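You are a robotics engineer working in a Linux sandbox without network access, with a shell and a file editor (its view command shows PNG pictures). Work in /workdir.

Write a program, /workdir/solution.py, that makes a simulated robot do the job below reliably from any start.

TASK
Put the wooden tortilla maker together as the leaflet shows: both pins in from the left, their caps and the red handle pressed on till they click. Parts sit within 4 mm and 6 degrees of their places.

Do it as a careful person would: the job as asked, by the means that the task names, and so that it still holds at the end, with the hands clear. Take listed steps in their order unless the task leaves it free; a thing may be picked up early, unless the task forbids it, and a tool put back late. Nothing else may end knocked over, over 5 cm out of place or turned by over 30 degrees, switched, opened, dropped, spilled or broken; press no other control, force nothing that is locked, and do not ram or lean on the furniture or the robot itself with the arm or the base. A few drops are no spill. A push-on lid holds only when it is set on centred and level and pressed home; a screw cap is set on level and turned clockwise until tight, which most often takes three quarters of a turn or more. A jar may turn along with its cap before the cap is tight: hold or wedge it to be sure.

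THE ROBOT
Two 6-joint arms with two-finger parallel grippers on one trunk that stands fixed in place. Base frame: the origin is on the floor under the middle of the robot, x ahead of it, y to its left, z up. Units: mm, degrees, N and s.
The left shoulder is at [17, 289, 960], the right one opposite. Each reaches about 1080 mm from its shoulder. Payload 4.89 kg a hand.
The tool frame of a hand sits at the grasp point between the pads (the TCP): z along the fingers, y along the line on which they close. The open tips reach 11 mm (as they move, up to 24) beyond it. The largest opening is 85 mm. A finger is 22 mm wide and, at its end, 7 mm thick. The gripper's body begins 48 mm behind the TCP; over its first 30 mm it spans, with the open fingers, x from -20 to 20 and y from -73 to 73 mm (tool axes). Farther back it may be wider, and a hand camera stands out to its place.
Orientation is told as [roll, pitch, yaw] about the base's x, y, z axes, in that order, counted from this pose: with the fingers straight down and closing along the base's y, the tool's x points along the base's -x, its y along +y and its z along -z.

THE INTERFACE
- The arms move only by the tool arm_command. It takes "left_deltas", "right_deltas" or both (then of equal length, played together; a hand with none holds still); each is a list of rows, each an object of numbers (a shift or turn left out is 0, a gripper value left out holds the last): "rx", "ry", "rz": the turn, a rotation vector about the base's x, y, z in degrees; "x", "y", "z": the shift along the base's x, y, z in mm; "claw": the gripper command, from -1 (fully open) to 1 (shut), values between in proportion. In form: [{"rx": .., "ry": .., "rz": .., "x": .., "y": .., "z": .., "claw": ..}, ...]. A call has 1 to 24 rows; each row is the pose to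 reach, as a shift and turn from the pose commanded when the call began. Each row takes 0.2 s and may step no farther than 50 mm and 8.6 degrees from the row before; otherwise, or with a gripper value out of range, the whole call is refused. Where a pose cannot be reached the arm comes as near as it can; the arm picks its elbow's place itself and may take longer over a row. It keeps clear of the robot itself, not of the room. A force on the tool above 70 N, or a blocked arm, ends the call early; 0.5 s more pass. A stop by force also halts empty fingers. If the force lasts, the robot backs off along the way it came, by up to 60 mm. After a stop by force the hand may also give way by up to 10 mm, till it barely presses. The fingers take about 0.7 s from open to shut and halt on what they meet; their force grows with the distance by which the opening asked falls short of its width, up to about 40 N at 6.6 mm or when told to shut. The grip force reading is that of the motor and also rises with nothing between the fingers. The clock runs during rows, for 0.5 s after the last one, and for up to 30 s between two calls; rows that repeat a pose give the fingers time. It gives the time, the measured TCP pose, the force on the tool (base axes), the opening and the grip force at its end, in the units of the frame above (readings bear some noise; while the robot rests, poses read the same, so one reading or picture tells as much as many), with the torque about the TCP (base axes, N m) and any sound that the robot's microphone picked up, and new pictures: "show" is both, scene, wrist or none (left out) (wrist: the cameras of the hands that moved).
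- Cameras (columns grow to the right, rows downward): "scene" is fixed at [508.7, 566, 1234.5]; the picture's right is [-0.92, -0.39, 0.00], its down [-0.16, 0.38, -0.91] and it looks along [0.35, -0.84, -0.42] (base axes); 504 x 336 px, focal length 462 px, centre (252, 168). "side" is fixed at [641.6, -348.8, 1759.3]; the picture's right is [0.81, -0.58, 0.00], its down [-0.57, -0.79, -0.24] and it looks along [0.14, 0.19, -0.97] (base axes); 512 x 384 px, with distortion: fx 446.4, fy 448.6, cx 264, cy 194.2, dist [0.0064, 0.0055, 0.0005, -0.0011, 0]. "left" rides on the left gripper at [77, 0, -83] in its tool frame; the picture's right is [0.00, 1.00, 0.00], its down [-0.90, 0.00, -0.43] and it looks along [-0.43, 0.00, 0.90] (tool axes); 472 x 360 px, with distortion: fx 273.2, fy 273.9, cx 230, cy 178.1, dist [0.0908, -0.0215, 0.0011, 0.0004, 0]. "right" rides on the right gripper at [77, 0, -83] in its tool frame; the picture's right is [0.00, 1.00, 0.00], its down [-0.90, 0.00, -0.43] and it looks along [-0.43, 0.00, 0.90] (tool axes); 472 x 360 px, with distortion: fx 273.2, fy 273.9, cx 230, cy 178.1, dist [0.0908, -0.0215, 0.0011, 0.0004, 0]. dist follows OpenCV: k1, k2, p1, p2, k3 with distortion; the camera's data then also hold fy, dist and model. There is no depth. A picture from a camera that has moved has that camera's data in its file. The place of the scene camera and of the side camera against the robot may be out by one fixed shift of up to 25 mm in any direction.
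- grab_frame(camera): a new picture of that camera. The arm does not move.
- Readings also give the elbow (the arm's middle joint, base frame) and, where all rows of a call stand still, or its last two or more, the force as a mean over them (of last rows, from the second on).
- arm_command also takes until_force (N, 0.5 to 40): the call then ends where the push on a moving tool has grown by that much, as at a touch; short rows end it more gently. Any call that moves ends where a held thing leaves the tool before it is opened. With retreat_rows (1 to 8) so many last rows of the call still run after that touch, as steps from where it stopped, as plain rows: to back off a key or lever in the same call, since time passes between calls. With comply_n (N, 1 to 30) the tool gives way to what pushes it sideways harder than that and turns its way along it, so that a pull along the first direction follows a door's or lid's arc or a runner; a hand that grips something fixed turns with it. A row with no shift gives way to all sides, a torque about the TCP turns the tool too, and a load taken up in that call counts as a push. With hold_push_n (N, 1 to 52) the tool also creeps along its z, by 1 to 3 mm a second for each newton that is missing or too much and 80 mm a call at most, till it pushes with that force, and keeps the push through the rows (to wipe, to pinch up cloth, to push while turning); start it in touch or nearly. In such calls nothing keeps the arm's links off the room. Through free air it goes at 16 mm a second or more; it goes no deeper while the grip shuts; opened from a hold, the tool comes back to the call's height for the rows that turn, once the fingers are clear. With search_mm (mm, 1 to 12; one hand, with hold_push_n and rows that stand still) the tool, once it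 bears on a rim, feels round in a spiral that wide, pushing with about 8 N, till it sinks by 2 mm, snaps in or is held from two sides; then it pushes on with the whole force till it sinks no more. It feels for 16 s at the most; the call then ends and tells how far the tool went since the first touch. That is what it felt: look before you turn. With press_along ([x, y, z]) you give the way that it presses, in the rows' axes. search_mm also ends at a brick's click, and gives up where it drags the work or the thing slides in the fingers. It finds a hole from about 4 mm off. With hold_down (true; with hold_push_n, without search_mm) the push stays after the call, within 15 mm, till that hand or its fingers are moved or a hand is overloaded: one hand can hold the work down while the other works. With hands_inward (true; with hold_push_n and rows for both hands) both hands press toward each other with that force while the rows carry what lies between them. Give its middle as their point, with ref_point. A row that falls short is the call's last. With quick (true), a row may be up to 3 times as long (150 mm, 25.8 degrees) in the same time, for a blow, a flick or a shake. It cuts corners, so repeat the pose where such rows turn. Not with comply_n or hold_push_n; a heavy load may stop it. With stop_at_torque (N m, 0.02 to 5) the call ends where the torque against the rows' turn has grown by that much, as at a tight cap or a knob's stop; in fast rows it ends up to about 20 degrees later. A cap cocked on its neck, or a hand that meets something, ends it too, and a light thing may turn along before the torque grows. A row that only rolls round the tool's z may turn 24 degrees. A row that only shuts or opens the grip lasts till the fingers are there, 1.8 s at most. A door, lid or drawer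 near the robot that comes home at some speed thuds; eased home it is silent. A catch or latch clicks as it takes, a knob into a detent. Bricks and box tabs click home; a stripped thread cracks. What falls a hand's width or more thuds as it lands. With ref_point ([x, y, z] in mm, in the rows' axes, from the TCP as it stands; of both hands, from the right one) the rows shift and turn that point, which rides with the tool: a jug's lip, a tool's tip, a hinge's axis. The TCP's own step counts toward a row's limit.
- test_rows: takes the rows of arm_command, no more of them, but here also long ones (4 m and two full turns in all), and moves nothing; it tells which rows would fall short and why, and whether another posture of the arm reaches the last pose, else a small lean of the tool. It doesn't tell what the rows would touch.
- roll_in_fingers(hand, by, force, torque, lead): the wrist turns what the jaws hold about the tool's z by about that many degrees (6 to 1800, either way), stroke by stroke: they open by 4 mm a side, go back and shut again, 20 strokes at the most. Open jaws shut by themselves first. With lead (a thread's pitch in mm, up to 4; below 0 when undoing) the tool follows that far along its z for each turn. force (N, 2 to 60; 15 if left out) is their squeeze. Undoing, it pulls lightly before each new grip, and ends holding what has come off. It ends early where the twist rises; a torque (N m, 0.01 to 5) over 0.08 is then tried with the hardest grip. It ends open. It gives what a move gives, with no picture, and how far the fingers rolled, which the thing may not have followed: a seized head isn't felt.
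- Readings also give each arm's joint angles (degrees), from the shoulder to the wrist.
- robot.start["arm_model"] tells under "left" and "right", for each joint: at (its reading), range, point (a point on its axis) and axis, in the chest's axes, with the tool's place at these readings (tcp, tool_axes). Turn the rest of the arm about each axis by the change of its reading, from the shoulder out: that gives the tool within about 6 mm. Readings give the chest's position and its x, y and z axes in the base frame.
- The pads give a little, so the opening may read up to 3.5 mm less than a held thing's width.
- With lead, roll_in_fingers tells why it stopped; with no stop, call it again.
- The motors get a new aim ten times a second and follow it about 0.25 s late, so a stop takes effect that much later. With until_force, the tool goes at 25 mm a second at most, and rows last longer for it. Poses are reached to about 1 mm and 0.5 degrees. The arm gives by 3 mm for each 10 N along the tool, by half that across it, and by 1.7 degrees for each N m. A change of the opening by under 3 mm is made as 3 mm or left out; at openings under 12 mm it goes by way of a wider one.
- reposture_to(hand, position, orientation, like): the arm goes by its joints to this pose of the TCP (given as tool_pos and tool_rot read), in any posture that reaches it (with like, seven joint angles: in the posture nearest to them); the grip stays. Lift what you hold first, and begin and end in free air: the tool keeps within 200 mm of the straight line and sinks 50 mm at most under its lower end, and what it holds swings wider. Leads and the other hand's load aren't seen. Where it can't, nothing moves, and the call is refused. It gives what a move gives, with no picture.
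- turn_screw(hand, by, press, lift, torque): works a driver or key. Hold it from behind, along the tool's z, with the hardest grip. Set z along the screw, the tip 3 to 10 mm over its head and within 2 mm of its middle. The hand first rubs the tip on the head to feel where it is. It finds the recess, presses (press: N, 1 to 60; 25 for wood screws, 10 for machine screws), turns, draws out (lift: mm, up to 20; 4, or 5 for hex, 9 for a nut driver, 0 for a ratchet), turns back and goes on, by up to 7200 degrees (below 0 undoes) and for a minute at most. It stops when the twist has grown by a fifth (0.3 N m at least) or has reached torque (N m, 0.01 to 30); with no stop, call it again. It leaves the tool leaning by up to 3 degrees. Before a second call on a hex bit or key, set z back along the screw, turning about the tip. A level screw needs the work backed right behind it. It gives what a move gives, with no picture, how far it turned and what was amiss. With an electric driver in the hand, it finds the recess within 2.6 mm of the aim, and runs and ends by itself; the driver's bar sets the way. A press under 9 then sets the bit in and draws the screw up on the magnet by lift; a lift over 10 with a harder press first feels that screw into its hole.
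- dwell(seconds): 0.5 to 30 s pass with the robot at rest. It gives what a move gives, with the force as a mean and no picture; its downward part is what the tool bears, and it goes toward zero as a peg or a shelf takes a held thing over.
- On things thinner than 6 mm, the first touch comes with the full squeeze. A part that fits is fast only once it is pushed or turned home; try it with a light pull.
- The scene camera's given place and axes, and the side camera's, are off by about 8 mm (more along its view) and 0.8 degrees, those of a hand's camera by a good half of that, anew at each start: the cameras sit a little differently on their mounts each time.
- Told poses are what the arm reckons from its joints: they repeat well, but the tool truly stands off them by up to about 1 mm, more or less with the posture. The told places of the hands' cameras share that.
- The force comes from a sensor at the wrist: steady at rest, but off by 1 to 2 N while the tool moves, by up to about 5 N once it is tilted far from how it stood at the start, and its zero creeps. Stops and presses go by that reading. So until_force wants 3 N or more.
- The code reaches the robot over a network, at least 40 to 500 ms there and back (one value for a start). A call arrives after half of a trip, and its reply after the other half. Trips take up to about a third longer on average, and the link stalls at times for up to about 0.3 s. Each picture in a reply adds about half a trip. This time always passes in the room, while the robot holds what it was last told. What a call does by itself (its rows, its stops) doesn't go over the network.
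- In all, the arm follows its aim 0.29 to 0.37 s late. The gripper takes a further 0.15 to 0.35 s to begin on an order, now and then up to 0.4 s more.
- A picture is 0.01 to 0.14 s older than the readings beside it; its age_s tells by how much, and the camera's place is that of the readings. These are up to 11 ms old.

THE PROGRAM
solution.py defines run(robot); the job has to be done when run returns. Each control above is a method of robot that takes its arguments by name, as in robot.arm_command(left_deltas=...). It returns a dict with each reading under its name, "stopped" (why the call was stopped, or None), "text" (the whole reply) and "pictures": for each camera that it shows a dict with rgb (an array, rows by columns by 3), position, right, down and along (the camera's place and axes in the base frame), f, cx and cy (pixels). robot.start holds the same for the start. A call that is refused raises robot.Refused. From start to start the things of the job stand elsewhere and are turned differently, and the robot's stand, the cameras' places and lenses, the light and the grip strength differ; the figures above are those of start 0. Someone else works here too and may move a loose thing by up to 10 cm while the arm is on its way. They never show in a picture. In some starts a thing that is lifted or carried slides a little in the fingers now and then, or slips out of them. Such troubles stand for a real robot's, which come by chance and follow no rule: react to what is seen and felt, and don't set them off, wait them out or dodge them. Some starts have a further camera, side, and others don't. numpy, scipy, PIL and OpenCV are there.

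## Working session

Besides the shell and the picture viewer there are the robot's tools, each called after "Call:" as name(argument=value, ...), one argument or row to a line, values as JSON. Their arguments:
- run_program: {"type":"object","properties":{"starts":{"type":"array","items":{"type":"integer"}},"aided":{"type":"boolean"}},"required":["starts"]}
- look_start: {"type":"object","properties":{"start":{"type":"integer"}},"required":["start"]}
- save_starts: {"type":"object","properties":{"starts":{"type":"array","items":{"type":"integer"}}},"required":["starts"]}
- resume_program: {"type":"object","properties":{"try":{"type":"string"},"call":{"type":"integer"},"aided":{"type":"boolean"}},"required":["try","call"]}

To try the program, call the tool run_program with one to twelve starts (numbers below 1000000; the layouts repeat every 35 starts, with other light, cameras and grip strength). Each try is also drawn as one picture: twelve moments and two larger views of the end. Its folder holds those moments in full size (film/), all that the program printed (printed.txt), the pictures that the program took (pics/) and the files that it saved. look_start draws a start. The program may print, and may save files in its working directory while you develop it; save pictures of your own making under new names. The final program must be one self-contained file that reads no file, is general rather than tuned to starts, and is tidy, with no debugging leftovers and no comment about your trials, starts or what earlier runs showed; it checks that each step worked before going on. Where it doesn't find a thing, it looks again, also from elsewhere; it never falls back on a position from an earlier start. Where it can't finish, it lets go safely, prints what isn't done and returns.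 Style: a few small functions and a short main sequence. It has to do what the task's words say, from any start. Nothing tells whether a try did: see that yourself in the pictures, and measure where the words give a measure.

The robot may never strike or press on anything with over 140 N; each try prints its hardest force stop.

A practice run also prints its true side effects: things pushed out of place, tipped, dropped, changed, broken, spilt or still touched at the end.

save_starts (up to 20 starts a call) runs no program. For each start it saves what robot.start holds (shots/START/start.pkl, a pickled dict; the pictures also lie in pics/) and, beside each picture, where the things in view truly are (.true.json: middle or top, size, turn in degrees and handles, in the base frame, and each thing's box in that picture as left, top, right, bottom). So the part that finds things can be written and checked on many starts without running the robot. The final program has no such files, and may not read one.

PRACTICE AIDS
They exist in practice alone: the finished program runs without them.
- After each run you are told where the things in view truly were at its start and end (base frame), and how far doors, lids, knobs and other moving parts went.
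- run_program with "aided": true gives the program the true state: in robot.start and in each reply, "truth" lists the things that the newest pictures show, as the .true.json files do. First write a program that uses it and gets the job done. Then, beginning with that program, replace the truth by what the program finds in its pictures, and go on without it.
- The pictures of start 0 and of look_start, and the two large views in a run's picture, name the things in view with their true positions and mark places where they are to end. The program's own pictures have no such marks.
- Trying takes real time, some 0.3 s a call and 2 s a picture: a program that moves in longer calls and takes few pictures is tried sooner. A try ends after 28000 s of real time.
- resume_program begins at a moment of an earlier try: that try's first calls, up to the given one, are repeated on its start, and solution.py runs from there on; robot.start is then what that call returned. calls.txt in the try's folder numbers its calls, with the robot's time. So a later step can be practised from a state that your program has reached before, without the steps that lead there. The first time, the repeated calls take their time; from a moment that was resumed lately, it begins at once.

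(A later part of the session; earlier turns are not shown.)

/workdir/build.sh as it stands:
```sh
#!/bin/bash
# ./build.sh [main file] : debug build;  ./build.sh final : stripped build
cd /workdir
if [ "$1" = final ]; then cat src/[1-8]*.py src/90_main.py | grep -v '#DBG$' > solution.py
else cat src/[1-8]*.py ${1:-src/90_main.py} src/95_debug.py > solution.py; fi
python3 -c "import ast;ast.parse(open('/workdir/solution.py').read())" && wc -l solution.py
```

```bash
cd /workdir && grep -E "ways|plan|gripped|TROUBLE|locate tip|CHECK |thud|other arm|press" runs/027*/log.txt | cut -c1-140 | head -50
```

```text
[443]   ways lever:0.97/0.72 tipped lever:1.23/0.81
[443]   ways cap:0.93/0.68 tipped cap:0.48/0.48
[443] plan tipped lever right (-55.0 0.0 15.7 | 0.0 0.0 0.0) 46 [0. 0. 0.] [0. 0. 0.]
[466] gripped 24.0 [0.47 0.19 0.19] 24.1 (0.2 0.1 0.2 | 0.0 -0.2 0.1)
[483]   locate tipped lever 0.67 (-0.1 0.2 0.7 | 0.0 0.5 0.0) 0.60 (1.6 0.2 0.7 | 0.5 0.4 0.0)
[489] gripped 24.0 [ 0.97  0.64 -0.63] 24.0 (0.0 0.2 -0.2 | 0.3 0.1 -0.1)
[509] plan lever right (-75.0 0.0 15.7 | 0.0 0.0 0.0) 46 [0. 0. 0.] [0. 0. 0.]
[522] TROUBLE the lever is no longer where it was 209
[561]   ways lever:1.03/0.79 tipped lever:0.90/0.76
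[561]   ways cap:0.92/0.68 tipped cap:0.45/0.45
[561] plan lever left (-75.0 0.0 15.7 | 0.0 0.0 0.0) 46 [0. 0. 0.] [0. 0. 0.]
[582] gripped 24.0 [-0.28 -0.21  0.76] 23.3 (-0.0 0.0 0.3 | -0.0 -0.2 -0.1)
[596] plan lever right (-75.0 0.0 15.7 | 0.0 0.0 0.0) 46 [0. 0. 0.] [0. 0. 0.]
[614] gripped 24.0 [ 0.49  0.15 -0.07] 24.2 (-0.4 -0.2 0.3 | 0.1 -0.2 -0.1)
[649] CHECK lever 0.79 (1.0 0.4 0.0 | 0.0 0.0 0.2)
[649] plan short pin right (15.0 0.0 18.0 | 0.0 0.0 0.0) 30 [0. 0. 0.] [0. 0. 0.]
[668] gripped 8.1 [ 0.83  0.32 -0.2 ] 24.1 (0.4 0.9 -0.2 | -0.0 0.0 0.1)
[681] plan short pin left (15.0 0.0 18.0 | 0.0 0.0 0.0) 30 [0. 0. 0.] [35.  0.  0.]
[698] gripped 8.1 [ 0.08 -0.69  0.93] 23.3 (-0.4 0.3 -0.2 | 0.1 0.3 0.1)
[760] plan cap right (-19.5 0.0 17.9 | 0.0 -40.0 0.0) 40 [0. 0. 0.] [0. 0. 0.]
[778] gripped 18.1 [ 1.02 -1.93 -0.48] 24.4 (2.1 1.5 -2.6 | 0.1 0.3 0.2)
[824]   ways cap:0.66/0.49 tipped cap:0.62/0.62
[846]   ways cap:0.43/0.35 cap:0.48/0.33 tipped cap:0.60/0.60
[846] plan tipped cap right (-15.0 0.0 17.9 | 0.0 -40.0 0.0) 40 [0. 0. 0.] [0. 0. 0.]
[863] gripped 18.1 [ 0.24 -1.23 -0.86] 23.8 (-0.0 0.1 0.3 | -0.2 0.0 -0.2)
[887]   ways cap:0.68/0.63 cap:1.04/0.70 tipped cap:0.47/0.47
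[887] plan cap right (-7.7 0.0 18.0 | 0.0 -10.0 0.0) 40 [0. 0. 0.] [-7.  0.  0.]
[897] gripped 18.1 [-0.18  0.29 -0.4 ] 23.5 (-0.3 -0.5 0.1 | -0.1 0.0 -0.1)
[947]   press 10.0 [ -3.74 -18.94  -1.28] [-4.95 22.23  0.62] True
[975]   ways handle:1.15/0.84 handle:0.93/0.81
[975] plan handle right (-15.4 0.0 14.8 | 0.0 -20.0 0.0) 50 [0. 0. 0.] [0. 0. 0.]
[990] gripped 28.1 [-0.89  0.47 -0.94] 23.3 (0.1 -0.2 0.0 | -0.1 -0.0 0.0)
[1053]   press 10.0 [31.28  1.4  -6.21] [-25.81   3.21   4.71] True
```

```bash
cd /workdir && ./build.sh && wc -l solution.py src/*
```

```text
1846 solution.py
  1846 solution.py
   163 src/10_geom.py
    72 src/20_parts.py
   124 src/30_arm.py
   194 src/40_vision.py
   125 src/45_fit.py
   264 src/50_find.py
   213 src/60_plan.py
   116 src/70_job.py
   482 src/80_steps.py
    55 src/90_main.py
    38 src/95_debug.py
  3692 total
```

```bash
cd /workdir && cat src/10_geom.py src/20_parts.py src/30_arm.py
```

```text
import collections
import functools
import itertools

import cv2
import numpy as np
from scipy import ndimage
from scipy.spatial.transform import Rotation


# ---------------------------------------------------------------- poses

def pose(x=0.0, y=0.0, z=0.0, roll=0.0, pitch=0.0, yaw=0.0):
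    T = np.eye(4)
    T[:3, 3] = x, y, z
    if roll or pitch or yaw:
        T[:3, :3] = Rotation.from_euler("xyz", [roll, pitch, yaw], degrees=True).as_matrix()
    return T


def twist(v):
    """The pose of a shift (mm) and a rotation vector (degrees)."""
    T = pose(*v[:3])
    T[:3, :3] = cv2.Rodrigues(np.radians(np.asarray(v[3:], float)))[0]
    return T


def inverse(T):
    I = np.eye(4)
    I[:3, :3] = T[:3, :3].T
    I[:3, 3] = -T[:3, 3] @ T[:3, :3]
    return I


def apply(T, points):
    return np.asarray(points, float) @ T[:3, :3].T + T[:3, 3]


def turn_between(A, B):
    return Rotation.from_matrix(B[:3, :3] @ A[:3, :3].T).as_rotvec(degrees=True)


def heading(T):
    return float(np.degrees(np.arctan2(T[1, 0], T[0, 0])))


def norm(v):
    return np.linalg.norm(v, axis=-1)


def unit(v):
    return v / np.maximum(norm(v), 1e-9)[..., None]


def wrap(angle):
    return (angle + 180) % 360 - 180


# ---------------------------------------------------------------- shapes

FAR = 22.0


class Prism:
    """A convex outline drawn out along one axis."""

    def __init__(self, axis, low, high, outline):
        n = len(outline)
        a, b = (np.insert(np.array(outline, float), axis, end, axis=1) for end in sorted((low, high)))
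        along = np.tile(np.eye(3)[axis], (n, 1))
        side = unit(np.cross(np.roll(a, -1, 0) - a, along))
        side *= np.sign(side[0] @ (a[0] - a.mean(0)))
        self.corners = np.r_[a, b]
        self.normals = np.r_[side, -along[:1], along[:1]]
        self.offsets = (self.corners @ self.normals.T).max(0)
        self.edges = np.r_[np.stack([a, np.roll(a, -1, 0), side, -along], 1),
                           np.stack([b, np.roll(b, -1, 0), side, along], 1),
                           np.stack([a, b, side, np.roll(side, 1, 0)], 1)]

    def clearance(self, points):
        return (self.normals @ points.T - self.offsets[:, None]).max(0)

    def lies_beside(self, points):
        return ((points @ self.normals.T).min(0) - self.offsets).max() > FAR

    def hides(self, points, eye):
        gap = points @ self.normals.T - self.offsets + 0.15
        rate = (eye - points) @ self.normals.T
        t = -gap / np.where(abs(rate) < 1e-9, 1e-9, rate)
        return np.where(rate <= -1e-9, t, 0).max(1) < np.where(rate > -1e-9, t, 1).min(1)


def box(x0, x1, y0, y1, z0, z1):
    return Prism(2, z0, z1, [(x0, y0), (x1, y0), (x1, y1), (x0, y1)])


def ring(u, v, radius, sides=24, start=0.0):
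    angles = np.radians(start + np.arange(sides) * 360 / sides)
    return np.c_[u + radius * np.cos(angles), v + radius * np.sin(angles)]


def arch(y0, y1, x, z, radius, foot):
    return Prism(1, y0, y1, [(x + radius, foot), *ring(x, z, radius)[:13], (x - radius, foot)])


def rim(axis, at, facing, u, v, radius):
    """The edges of a hole's mouth."""
    a = np.insert(ring(u, v, radius * 1.035, 12), axis, at, axis=1)
    normal = np.tile(np.eye(3)[axis] * facing, (12, 1))
    return np.stack([a, np.roll(a, -1, 0), normal, normal], 1)


class Shape:
    """A part as a union of prisms, with sample points on the edges that a camera can see."""

    def __init__(self, prisms, rims=(), spacing=4.0, outline_only=False):
        self.prisms = prisms
        self.corners = np.concatenate([p.corners for p in prisms])
        self.bounds = box(*np.c_[self.corners.min(0), self.corners.max(0)].ravel())
        self.middle = np.r_[self.bounds.corners.mean(0)[:2], prisms[0].corners[:, 2].mean()]
        self.radius = norm(self.corners - self.middle).max()
        self.edges = np.concatenate([p.edges for p in prisms] + list(rims))
        counts = np.maximum(1, np.round(norm(self.edges[:, 1] - self.edges[:, 0]) / spacing)).astype(int)
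        index = np.repeat(np.arange(len(counts)), counts)
        share = np.concatenate([(np.arange(n) + 0.5) / n for n in counts])[:, None]
        a, b, n1, n2 = self.edges[index].transpose(1, 0, 2)
        points = a + (b - a) * share
        bend = (n1 * n2).sum(1)
        is_rim = bend > 0.9999
        keep = is_rim | (self.clearance(points + 0.2 * (n1 + n2)) > 0)
        for u, v in ((n1, n2), (n2, n1)):
            keep &= (bend > 0.8) | (self.clearance(points + 0.4 * u - 0.1 * v) > 0)
        self.index, self.share = index[keep], share[keep]
        self.points, self.tangents, self.n1, self.n2 = points[keep], unit(b - a)[keep], n1[keep], n2[keep]
        self.sharp, self.is_rim = (is_rim | (bend < 0.8))[keep] & (not outline_only), is_rim[keep]

    def clearance(self, points):
        return np.min([p.clearance(points) for p in self.prisms], axis=0)

    def nearest(self, points):
        near = points[self.bounds.clearance(points) < FAR]
        return self.clearance(near).min(initial=FAR) if len(near) else FAR

    def hides(self, points, eye, skip_last=False):
        hidden = self.bounds.hides(points, eye)
        if hidden.any():
            hidden[hidden] = np.any([p.hides(points[hidden], eye) for p in self.prisms[:len(self.prisms) - skip_last]], axis=0)
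        return hidden

    def seen_from(self, eye):
        sight = eye - self.points
        front1, front2 = (sight * self.n1).sum(1) > 0, (sight * self.n2).sum(1) > 0
        index = np.flatnonzero((front1 != front2) | (self.sharp & front1))
        return index[~self.hides(self.points[index], eye)]


def gap_between(a, A, b, B):
    """About how far two shapes are apart, up to FAR; negative where they overlap."""
    M = inverse(B) @ A
    corners = apply(M, a.corners)
    if b.bounds.lies_beside(corners) or all(prism.lies_beside(corners) for prism in b.prisms):
        return FAR
    return min(b.nearest(np.r_[corners, apply(M, a.points)]), a.nearest(apply(inverse(M), b.points)))


# ---------------------------------------------------------------- the kit
# Boards, block and lever: x runs from the hinge to the fork, y to the left, z up.
# Pins, caps and handle: x is the way in which they are pushed on.

TABLE = 740.0
HINGE_X, HINGE_Z, BOARD_Y = -100.0, 37.0, 80.0
FORK_X, FORK_Z, FORK_Y = 94.0, 79.2, 32.0
PIN_LENGTH = {"long pin": 172.0, "short pin": 76.0}
HEAD = 14.0

# Where the parts belong: the block on the top board, the handle on the lever, the others on the bottom board.
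SEATS = {
    "top board": pose(HINGE_X, 0, 25), "block": pose(80, 0, 19), "lever": pose(FORK_X, 0, FORK_Z), "handle": pose(-217),
    "long pin": pose(HINGE_X, BOARD_Y, HINGE_Z, yaw=-90), "short pin": pose(FORK_X, FORK_Y, FORK_Z, yaw=-90),
}


def far_side_of(seat):
    """Where a pin comes out, facing back along it."""
    return seat @ pose(2 * seat[1, 3], yaw=180)


def bottom_board():
    prisms = [box(-112.3, 112.3, -79.2, 79.2, 4, 25), box(78, 110, -12.8, 12.8, 25, 67.2), box(107, 110, -12.8, 12.8, 67.2, 76.5)]
    rims = []
    for s in (1, -1):
        for x, z, radius, inner, outer in ((HINGE_X, HINGE_Z, 13, 31.3, 79.8), (FORK_X, FORK_Z, 16, 12.8, 31.8)):
            prisms.append(arch(s * inner, s * outer, x, z, radius, 25))
            rims += [rim(1, s * outer, s, x, z, 4.4), rim(1, s * inner, -s, x, z, 4.4)]
    return Shape(prisms, rims)


def top_board():
    prisms = [box(14.5, 176, -79, 79, 0, 19), Prism(1, -30, 30, ring(0, 12, 11.9)), box(6, 14.5, -30, 30, 0, 19), box(117, 133, -60, 60, 19, 34.5)]
    prisms += [Prism(2, 19, 33.7, ring(80, y, 4.1, 12)) for y in (30, -30)]
    return Shape(prisms, [rim(1, s * 30, s, 0, 12, 4.4) for s in (1, -1)])


def lever(eye_axis):
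    prisms = [box(-185.3, -7.4, -11.3, 11.3, -11.6, 11.6), Prism(eye_axis, -11.6, 11.6, ring(0, 0, 11.6)), Prism(0, -211, -185.3, ring(0, 0, 6.9))]
    return Shape(prisms, [rim(eye_axis, s * 11.6, s, 0, 0, 4.3) for s in (1, -1)])


def octagon(radius):
    return ring(0, 0, radius / np.cos(np.pi / 8), 8, 22.5)


def pin(length):
    prisms = [Prism(0, 0, length - 2, ring(0, 0, 4, 16)), Prism(0, 1.5 - HEAD, 0, octagon(9)), Prism(0, -HEAD, 1.5 - HEAD, octagon(7.5))]
    return Shape(prisms, spacing=2.5, outline_only=True)


def socket(half_length, radius, bore):
    return Shape([Prism(0, -half_length, half_length, octagon(radius))], [rim(0, half_length + 1, 1, 0, 0, bore)], spacing=radius / 5)


SHAPES = {
    "bottom board": bottom_board(), "top board": top_board(), "lever": lever(1),
    "block": Shape([box(-13.8, 13.8, -45.9, 45.9, 0, 23)], [rim(2, 23, 1, 0, y, 4.6) for y in (30, -30)], spacing=3),
    "long pin": pin(PIN_LENGTH["long pin"]), "short pin": pin(PIN_LENGTH["short pin"]),
    "cap": socket(7.4, 9, 4.1), "handle": socket(29.9, 14, 7),
    "tipped lever": lever(2), "tipped cap": Shape([Prism(2, -7.4, 7.4, octagon(9))], spacing=1.8),
    "tipped block": Shape([box(-11.5, 11.5, -45.9, 45.9, 0, 27.6)], [rim(0, s * 11.5, s, y, 13.8, 4.6) for y in (30, -30) for s in (1, -1)], spacing=3),
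}

# A part that has fallen may lie a quarter turn off. These are the poses that the upright part then has in the tipped one.
UPRIGHT = {
    "lever": [pose(roll=turn) for turn in (90, -90)], "cap": [pose(pitch=turn) for turn in (90, -90)],
    "block": [pose(z=13.8, pitch=turn) @ pose(z=-11.5) for turn in (90, -90)],
}


# ---------------------------------------------------------------- the arms

DOWN = np.diag([-1.0, 1.0, -1.0, 1.0])
UP = np.array([0.0, 0.0, 1.0])
CAMERA = (77.0, 0.0, -83.0)


def fingertip(width):
    """How far the fingers reach beyond the TCP at an opening."""
    return np.sqrt(57 ** 2 - (width / 2 - 6.3) ** 2) - 33


def leaning(T):
    """Splits a tool pose's turn into its lean from straight down (a rotation vector) and its yaw."""
    z = T[:3, 2]
    lean = unit(np.cross(-UP, z)) * np.degrees(np.arccos(np.clip(-z[2], -1, 1)))
    return lean, heading(twist(np.r_[0, 0, 0, -lean]) @ T @ DOWN)


def shifted(T, by):
    return pose(*by) @ T


class Arm:
    """Kinematics and commands of one arm."""

    def __init__(self, robot, side, readings, sounds):
        self.robot, self.side, self.readings, self.sounds = robot, side, readings, sounds
        model = robot.start["arm_model"][side]
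        points, axes = np.array(model["point"]), np.array(model["axis"])
        self.base = points[0] + robot.start["chest position"]
        self.offset = (points[6] - points[0]) @ axes[1]
        self.links = norm(np.cross(points[3] - points[1], axes[1])), norm(np.cross(points[4] - points[3], axes[1]))
        self.wrist = norm(np.cross(points[6] - points[5], axes[6]))
        self.tool = norm(np.cross(model["tcp"] - points[5], axes[5]))
        self.aimed = self.T

    @property
    def T(self):
        return pose(*self.readings[self.side + "_tool_pos"], *self.readings[self.side + "_tool_rot"]) @ DOWN

    @property
    def width(self):
        return self.readings[self.side + "_gripper_width"]

    @property
    def force(self):
        return np.array(self.readings.get(self.side + "_mean force", self.readings[self.side + "_force"]))

    def bearing(self, T):
        """The direction in which the arm's plane points, in radians."""
        d = T[:3, 3] - self.tool * T[:3, 2] - self.base
        return np.arctan2(d[1], d[0]) - np.arcsin(np.clip(self.offset / np.hypot(d[0], d[1]), -1, 1))

    def wrist_points(self, T):
        bearing = self.bearing(T)
        across = np.array([-np.sin(bearing), np.cos(bearing), 0])
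        last = T[:3, 3] - self.tool * T[:3, 2]
        middle = last - self.wrist * unit(np.cross(T[:3, 2], across))
        return last, middle, middle - self.offset * across

    def slack(self, T):
        """By how many mm the arm could stretch farther at this pose; negative where it cannot take it."""
        last, middle, first = self.wrist_points(T)
        forward = unit(last - middle)
        if forward @ T[:3, 0] > np.cos(np.radians(12)) or abs(unit(middle - first) @ T[:3, 2]) > 0.92 or forward[2] > 0.95:
            return -1.0
        return sum(self.links) - 12 - norm(first - self.base)

    def within_reach(self, T):
        return shifted(T, 1.2 * min(self.slack(T) - 1, 0) * unit((T[:3, 3] - self.base) * [1, 1, 0]))

    def bones(self, T):
        """Points along the arm's middle line, from the shoulder to the gripper's body."""
        last, middle, first = self.wrist_points(T)
        span = first - self.base
        rise = np.sqrt(max(np.mean(self.links) ** 2 - span @ span / 4, 0))
        elbow = self.base + span / 2 + rise * unit(np.cross(span, np.cross(UP, span)))
        joints = [elbow, (elbow + first) / 2, first, middle, last, last + 120 * T[:3, 2]]
        return np.concatenate([np.linspace(a, b, 5) for a, b in zip(joints, joints[1:])])

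    def line(self, A, B, step, turn):
        """Poses from A to B on which the last joint does not pass its end."""
        ends = []
        for T in (A, B):
            lean, yaw = leaning(T)
            bearing = np.degrees(self.bearing(T))
            ends.append(np.r_[T[:3, 3], lean, bearing + wrap(yaw - bearing)])
        change = ends[1] - ends[0]
        count = int(max(norm(change[:3]) / step, (norm(change[3:6]) + abs(change[6])) / turn)) + 1
        stops = ends[0] + np.outer(np.arange(1, count + 1) / count, change)
        return [twist(v[:6]) @ pose(yaw=v[6]) @ DOWN for v in stops]

    def command(self, rows, **options):
        reply = self.robot.arm_command(**{self.side + "_deltas": rows}, **options)
        self.readings.clear()
        self.readings.update(reply)
        self.sounds.add(str(reply.get("heard")))
        note(self, rows, options, reply)  #DBG
        return reply

    def trim(self, share):
        """Draws the reckoning of the commanded pose toward the measured one."""
        by = share * np.r_[self.T[:3, 3] - self.aimed[:3, 3], turn_between(self.aimed, self.T)]
        self.aimed = pose(*self.aimed[:3, 3]) @ twist(by) @ shifted(self.aimed, -self.aimed[:3, 3])

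    def follow(self, poses, **options):
        """Runs through the poses; tells whether it got to the last one."""
        keys = "x", "y", "z", "rx", "ry", "rz"
        for batch in (poses[i:i + 24] for i in range(0, len(poses), 24)):
            rows = [dict(zip(keys, map(float, np.r_[T[:3, 3] - self.aimed[:3, 3], turn_between(self.aimed, T)]))) for T in batch]
            if self.command(rows, **options)["stopped"] or norm(self.T[:3, 3] - batch[-1][:3, 3]) > 5 + 0.35 * norm(self.force):
                self.trim(1)
                return False
            self.aimed = batch[-1]
        return True

    def move(self, T, step=40, turn=8, **options):
        return self.follow(self.line(self.aimed, T, step, turn), **options)

    def open_to(self, width):
        self.command([{"claw": float(np.clip(1 - width / 42.5, -1, 1))}])
```

```bash
cd /workdir && cat src/40_vision.py src/45_fit.py
```

```text
# ---------------------------------------------------------------- seeing

class Body:
    """A thing with a shape and a pose: in the base frame, or in that of the hand or the body that carries it."""

    def __init__(self, kind, T, hand=None, shape=None):
        self.name, self.kind, self.T, self.hand, self.on = kind, kind, T, hand, None
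        self.shape = shape or SHAPES[kind]
        self.came_from, self.home = None, False

    def becomes(self, kind, T):
        self.kind, self.shape, self.T = kind, SHAPES[kind], T

    def world(self, tools=None):
        return tools[self.hand] @ self.T if self.hand else self.on.T @ self.T if self.on else self.T


@functools.lru_cache(None)
def pads(width):
    tip, half = fingertip(width), width / 2
    outline = [(-11, tip - 37), (11, tip - 37), *ring(6.5, tip - 4.5, 4.5, 16)[:5], *ring(-6.5, tip - 4.5, 4.5, 16)[4:9]]
    return Shape([Prism(1, s * half, s * (half + 6.6), outline) for s in (1, -1)], spacing=2, outline_only=True)


@functools.lru_cache(None)
def gripper(width):
    """The hand without its pads; the camera's housing is the last prism."""
    tip, half = fingertip(width), width / 2
    prisms = [box(-20, 20, -30, 30, -78, -48), Prism(2, -290, -78, ring(0, 0, 43, 8, 22.5)), box(-62, -38, -22, 22, -122, -74)]
    for s in (1, -1):
        links = [(half, tip - 36), (half + 26, tip - 32), (half + 33, tip - 45), (half / 3 + 61, -65), (half / 3 + 61, -88), (0, -88), (0, -55)]
        links = cv2.convexHull(np.float32(links))[:, 0] * (s, 1)
        prisms += [box(-10, 10, s * (half + 6.5), s * (half + 16), tip - 38, tip - 2), Prism(0, -20, 20, links)]
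    return Shape(prisms + [box(38, 112, -19, 19, -128, -76)], spacing=12)


class View:
    """A picture of a hand's camera, with the poses and openings of both hands."""

    def __init__(self, picture, side, mount, tools, widths):
        self.picture, self.side, self.mount, self.tools = picture, side, mount, tools
        self.rgb = cv2.GaussianBlur(picture["rgb"].astype(np.float32), (0, 0), 0.6)
        self.told = pose(*picture["position"])
        self.told[:3, :3] = Rotation.from_matrix(np.c_[picture["right"], picture["down"], picture["along"]]).as_matrix()
        self.error = np.zeros(6)
        self.pads = {s: Body("pads", np.eye(4), s, pads(round(w, 1))) for s, w in widths.items()}
        self.hands = [Body("gripper", np.eye(4), s, gripper(round(w))) for s, w in widths.items()] + list(self.pads.values())

    @property
    def camera(self):
        return self.told @ twist(self.mount + self.error)

    def shine(self):
        """High on narrow things that are brighter than their surroundings and rich in fine lines."""
        grey = np.log(self.rgb.mean(2) + 10)
        fine = cv2.GaussianBlur(abs(grey - cv2.GaussianBlur(grey, (0, 0), 1.5)), (0, 0), 1)
        bright = cv2.morphologyEx(grey, cv2.MORPH_TOPHAT, np.ones((31, 31), np.uint8))
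        return np.sqrt(fine / (fine + 0.025) * (bright + 0.04) / (bright + 0.18))

    def project(self, points):
        c = self.picture
        local = apply(inverse(self.camera), points)
        x, y = np.moveaxis(local[..., :2] / np.maximum(local[..., 2:], 1), -1, 0)
        k1, k2, p1, p2, k3 = c.get("dist", np.zeros(5))
        r = np.minimum(x * x + y * y, 2)
        radial = 1 + r * (k1 + r * (k2 + r * k3))
        u = x * radial + 2 * p1 * x * y + p2 * (r + 2 * x * x)
        v = y * radial + 2 * p2 * x * y + p1 * (r + 2 * y * y)
        return np.where(r[..., None] < 2, np.stack([c["f"] * u + c["cx"], c.get("fy", c["f"]) * v + c["cy"]], -1), -99)

    def place_of(self, body):
        """Where a body is; what the camera's own hand holds shares the error of this view."""
        T = body.world(self.tools)
        return self.camera @ inverse(self.told @ twist(self.mount)) @ T if body.hand == self.side else T

    def shows(self, points, bodies=(), but=None):
        """Which points lie in the picture and are hidden neither by the bodies nor by a hand."""
        uv, eye = self.project(points), self.camera[:3, 3]
        shown = ((uv > 4) & (uv < np.array(self.rgb.shape[1::-1]) - 5)).all(1)
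        for body in [*bodies, *self.hands]:
            if body is not but and shown.any():
                to_body = inverse(self.place_of(body))
                own = body.kind == "gripper" and body.hand == self.side
                shown[shown] = ~body.shape.hides(apply(to_body, points[shown]), apply(to_body, eye), skip_last=own)
        return shown

    def sample(self, uv, image=None):
        uv = np.float32(uv)
        return cv2.remap(self.rgb if image is None else image, uv[..., 0], uv[..., 1], cv2.INTER_LINEAR, borderMode=cv2.BORDER_REPLICATE)


class Edges:
    """The edge points of a body that a view shows, and the picture's contrast across each of them."""

    def __init__(self, view, body, others):
        self.view, self.body = view, body
        T = view.place_of(body)
        index = body.shape.seen_from(apply(inverse(T), view.camera[:3, 3]))
        if body.kind in PIN_LENGTH:
            index = index[(body.shape.points[index, 0] < 0) | (abs(body.shape.tangents[index, 0]) < 0.9)]
        self.index = index[view.shows(apply(T, body.shape.points[index]), others, but=body)]

    def measure(self, reach):
        view, shape, index = self.view, self.body.shape, self.index
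        T, camera = view.place_of(self.body), view.camera
        self.points = apply(T, shape.points[index])
        self.uv = view.project(self.points)
        along = unit(view.project(self.points + 0.1 * shape.tangents[index] @ T[:3, :3].T) - self.uv)
        across = np.c_[-along[:, 1], along[:, 0]]
        local = apply(inverse(camera), self.points)
        self.rate = np.c_[across, -(across * local[:, :2]).sum(1) / local[:, 2]] * (view.picture["f"] / local[:, 2:]) @ camera[:3, :3].T
        outward = np.where((self.rate @ T[:3, :3] * (shape.n1 + shape.n2)[index]).sum(1) < 0, -1, 1)[:, None]
        across, self.rate = across * outward, self.rate * outward
        steps = np.arange(-reach - 1.25, reach + 1.3, 0.5)
        grid = self.uv[:, None] + across[:, None] * steps[:, None]
        profile = np.mean([view.sample(grid + k * along[:, None]) for k in (-2.2, -0.7, 0.7, 2.2)], axis=0)
        level = profile.mean((1, 2), keepdims=True) + 8
        light = (profile / level) ** 2.2 * np.sqrt(level * 100) / 2.2
        self.contrast = norm(light[:, 3:] - light[:, :-3])
        self.trust = np.where(self.points[:, 2] < TABLE + (4.5 if self.body.kind == "bottom board" else 1.5), 0.15, 1.0)
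        self.offsets = steps[:-3] + 0.75

    def peaks(self):
        """For each point: how many pixels off the nearest clear edge lies, and how clear it is."""
        c, offsets = self.contrast, self.offsets
        merit = (c[:, 1:-1] >= c[:, 2:]) * (c[:, 1:-1] > c[:, :-2]) * np.sqrt(c[:, 1:-1]) * np.exp(-(offsets[1:-1] / offsets[-1]) ** 2)
        i, j = np.arange(len(c)), merit.argmax(1) + 1
        before, peak, after = c[i, j - 1], c[i, j], c[i, j + 1]
        found = merit.max(1) > 0
        return found * (offsets[j] + 0.25 * (before - after) / np.minimum(before - 2 * peak + after, -1e-6)), found * np.clip((peak - 3) / 9, 0, 1)

    def slopes(self, frame):
        """Pixels across the edges for each mm and degree of a twist about a frame."""
        return np.c_[self.rate @ frame[:3, :3], np.radians(np.cross(self.points - frame[:3, 3], self.rate)) @ frame[:3, :3]]


class Shaft(Edges):
    """The middle line of a lying pin, in mm. Bright steel shows streaks all along it: its outline is where they end."""

    ACROSS = np.arange(-14, 14.1, 0.25)

    def __init__(self, view, body, others):
        self.view, self.body = view, body
        x = np.arange(5, PIN_LENGTH[body.kind])
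        shown = view.shows(apply(view.place_of(body), np.outer(x, [1, 0, 0])), others, but=body)
        self.index = x[ndimage.binary_erosion(shown, iterations=3) & (shown.sum() > 25)]
        self.trust = np.full(len(self.index), 0.4 if body.hand else 0.25)

    def sections(self, slope, length):
        """The mean brightness across pieces of about this length."""
        grid = self.points[:, None] + (self.ACROSS + slope * self.along[:, None])[..., None] * self.rate[0]
        strip = np.log(self.view.sample(self.view.project(grid)) + 30)
        return np.array([piece.mean(0) for piece in np.array_split(strip, 1 + len(strip) // length)])

    def sharpness(self, slope):
        return (np.gradient(self.sections(slope, 200), axis=1) ** 2).sum()

    def scores(self, slope):
        contrast = norm(np.gradient(self.sections(slope, 40), axis=1)).mean(0)
        beyond = abs(np.arange(-8, 8.1, 0.25)) - 4
        bands = [abs(beyond) < 0.3, beyond < 0, (beyond > self.blur) & (beyond < self.blur + 2)]
        return np.correlate(contrast / (contrast + 0.02), sum(w * band / band.sum() for w, band in zip((0.6, 0.4, -1), bands)), "valid")

    def measure(self, reach):
        T = self.view.place_of(self.body)
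        self.points, self.along = apply(T, np.outer(self.index, [1, 0, 0])), self.index - self.index.mean()
        sight = self.view.camera[:3, 3] - self.points.mean(0)
        across = unit(np.cross(T[:3, 0], sight))
        self.rate = np.tile(across * np.copysign(1, across[2]), (len(self.index), 1))
        self.blur = 0.3 + 1.3 * norm(sight) / self.view.picture["f"]
        slope = 0.0
        for step in (0.008 + 0.003 * reach, 0.003):
            slope = max(slope + step * np.arange(-6, 7), key=self.sharpness)
        score = self.scores(slope)
        self.miss, self.clarity = (score.argmax() - len(score) // 2) / 4 + slope * self.along, np.clip(score.max() / 0.25, 0, 1)

    def peaks(self):
        return self.miss, np.full(len(self.miss), self.clarity)


class HeldShaft(Shaft):
    """The same for a pin in the air that is seen from the side: its underside shows as a dark line."""

    def sharpness(self, slope):
        return self.scores(slope).max()

    def scores(self, slope):
        pieces = self.sections(slope, 8).mean(2)
        far, below, under, dark, top = (np.roll(pieces, -int(4 * at), 1)[:, 28:-28] for at in (-7, -4.75, -3, -2.25, 3))
        fall, unrest = np.maximum(below - under, 0), abs(far - below)
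        return (fall / (fall + 0.25) * np.clip((top - dark) / 0.1, 0, 1) - 0.5 * unrest / (unrest + 0.3)).mean(0)


FLAT = np.array([1.0, 1, 0, 0, 0, 1])
MOUNT_SPREAD = np.array([4, 4, 4, 0.4, 0.4, 0.4])
VIEW_SPREAD = np.array([0.3, 0.3, 0.3, 0.03, 0.03, 0.03])


def pivot(body):
    """The frame about which a body is varied: between the pads if it is held, else at its middle."""
    return pose(z=16) if body.hand else body.T @ pose(*body.shape.middle)


def vary(body, by):
    frame = pivot(body)
    body.T = frame @ twist(by) @ np.linalg.solve(frame, body.T)


def body_slopes(edges, body):
    return edges.slopes(edges.view.place_of(body) @ inverse(body.T) @ pivot(body))


def gather(views, bodies, others):
    """The visible edges of the bodies and of what is mounted on them."""
    bodies = [*bodies, *(b for b in others if b.on in bodies and b not in bodies)]
    found = [Edges(view, body, others) for view in views for body in bodies]
    for view, pin in itertools.product(views, (body for body in bodies if body.kind in PIN_LENGTH)):
        if not pin.hand:
            found.append(Shaft(view, pin, others))
        elif abs(unit(apply(inverse(view.tools[pin.hand]), view.camera[:3, 3]))[1]) > 0.3:
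            found.append(HeldShaft(view, pin, others))
    return [e for e in found if len(e.index) > 5]


def align(views, body, span, others=()):
    """Moves a body, within the span, to where most of its edges meet contrast."""
    edges = [e for e in gather(views, [body], others) if not isinstance(e, Shaft)]
    if not edges:
        return
    for e in edges:
        e.measure(24)
    every = slice(None, None, 1 + sum(len(e.index) for e in edges) // 600)
    slopes = np.float32(np.concatenate([body_slopes(e, body) for e in edges])[every] * span)
    merit = np.concatenate([e.contrast / (e.contrast + 15) * e.trust[:, None] for e in edges])[every]
    best, rng = np.zeros((1, 6)), np.random.default_rng(0)
    for scale, blur in ((1, 2.0), (0.3, 1.0), (0.1, 0.5)):
        tries = np.clip(np.resize(best, (2000, 6)) + rng.uniform(-scale, scale, (2000, 6)), -1, 1)
        columns = np.clip(2 * np.float32(tries) @ slopes.T + merit.shape[1] / 2, 0, merit.shape[1] - 1).astype(np.int32)
        scores = ndimage.gaussian_filter1d(merit, blur)[np.arange(len(merit)), columns].sum(1)
        best = tries[np.argsort(-scores * (1 - 0.02 * ((tries * (span > 0)) ** 2).sum(1)))[:8]]
    vary(body, best[0] * span)


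def fit(views, spreads, others=(), reaches=(3, 2, 2), calibrate=False):
    """Least squares on the edges: the bodies' poses, a small error of each view and, if asked, the cameras' mounts.

    The poses come out as the arm of the first view reckons."""
    edges = gather(views, spreads, others)
    unknown = {**spreads, **{view: VIEW_SPREAD * (1 if calibrate else 0.5 if view.side == views[0].side else 2.5) for view in views}}
    mounts = {view.side: view.mount for view in views if calibrate}
    if calibrate:
        unknown.update({side: MOUNT_SPREAD for side in mounts})
        edges += [Edges(view, view.pads[view.side], others) for view in views]
    slot = {key: slice(6 * i, 6 * i + 6) for i, key in enumerate(unknown)}
    scale = np.concatenate(list(unknown.values()))
    total = np.zeros(len(scale))
    for reach in reaches if edges else ():
        rows, misses, weights = [], [], []
        for e in edges:
            e.measure(reach)
            miss, clarity = e.peaks()
            J = np.zeros((len(miss), len(scale)))
            for body in {e.body, e.body.on} & slot.keys():
                J[:, slot[body]] = body_slopes(e, body)
            if e.body.hand != e.view.side:
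                J[:, slot[e.view]] = -e.slopes(e.view.camera)
            if calibrate:
                J[:, slot[e.view.side]] = -e.slopes(e.view.camera)
            rows.append(J * scale)
            misses.append(miss)
            weights.append(clarity * e.trust)
        J, miss, weight, step = np.concatenate(rows), np.concatenate(misses), np.concatenate(weights), np.zeros(len(scale))
        for width in (0.5, 0.3, 0.22, 0.22):
            weighted = J.T * (0.7 * weight / (1 + ((miss - J @ step) / (width * reach)) ** 2))
            step = np.linalg.solve(weighted @ J + np.eye(len(scale)), weighted @ miss - total)
        total += step
        step *= scale
        for body in spreads:
            vary(body, step[slot[body]])
        for view in views:
            view.error += step[slot[view]]
        for side, mount in mounts.items():
            mount += step[slot[side]]


def match(views, body, others=(), rims_only=False):
    """The share of a body's visible edges that the pictures bear out."""
    hit, total = 0.0, 5.0
    for e in gather(views, [body], others):
        e.measure(2)
        miss, clarity = e.peaks()
        weight = e.trust * (body.shape.is_rim[e.index] if rims_only else 1)
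        hit += weight @ (clarity * np.exp(-miss ** 2))
        total += weight.sum()
    return hit / total


def trace_pin(views, body, others, span, turns):
    """Fits a lying pin by its shine against its own shadow; returns the correlation."""
    length, frame = PIN_LENGTH[body.kind] + HEAD, body.T @ pose(-HEAD)
    x, y = np.meshgrid(np.arange(-span - 10, length + span + 11), np.arange(-span - 20, span + 21))
    points = apply(frame, np.stack([x, y, 0 * x], -1))
    total, weights = np.zeros(x.shape), 1e-6
    for view in views:
        weight = view.shows(points.reshape(-1, 3), others, but=body).reshape(x.shape) * (300 / norm(points - view.camera[:3, 3])) ** 4
        total, weights = total + weight * view.sample(view.project(points), view.shine), weights + weight
    best = 0.0, body.T
    cells = np.stack([x - length / 2, y, 0 * x], -1)[span:-span, span:-span]
    for yaw in np.add.outer(turns, np.linspace(-1200, 1200, 25) / length).ravel():
        u, v, _ = np.moveaxis(apply(pose(length / 2, yaw=-yaw), cells), -1, 0)
        outline = np.clip(np.minimum(np.where(u < HEAD, 8.5, 4.5) - abs(v), length / 2 + 0.5 - abs(u - length / 2)) / 2 + 0.5, 0, 1)
        _, score, _, at = cv2.minMaxLoc(cv2.matchTemplate(np.float32(total / weights), np.float32(outline), cv2.TM_CCOEFF_NORMED))
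        if score > best[0]:
            best = score, frame @ pose(length / 2 + at[0] - span, at[1] - span, yaw=yaw) @ pose(HEAD - length / 2)
    body.T = best[1]
    return best[0]
```

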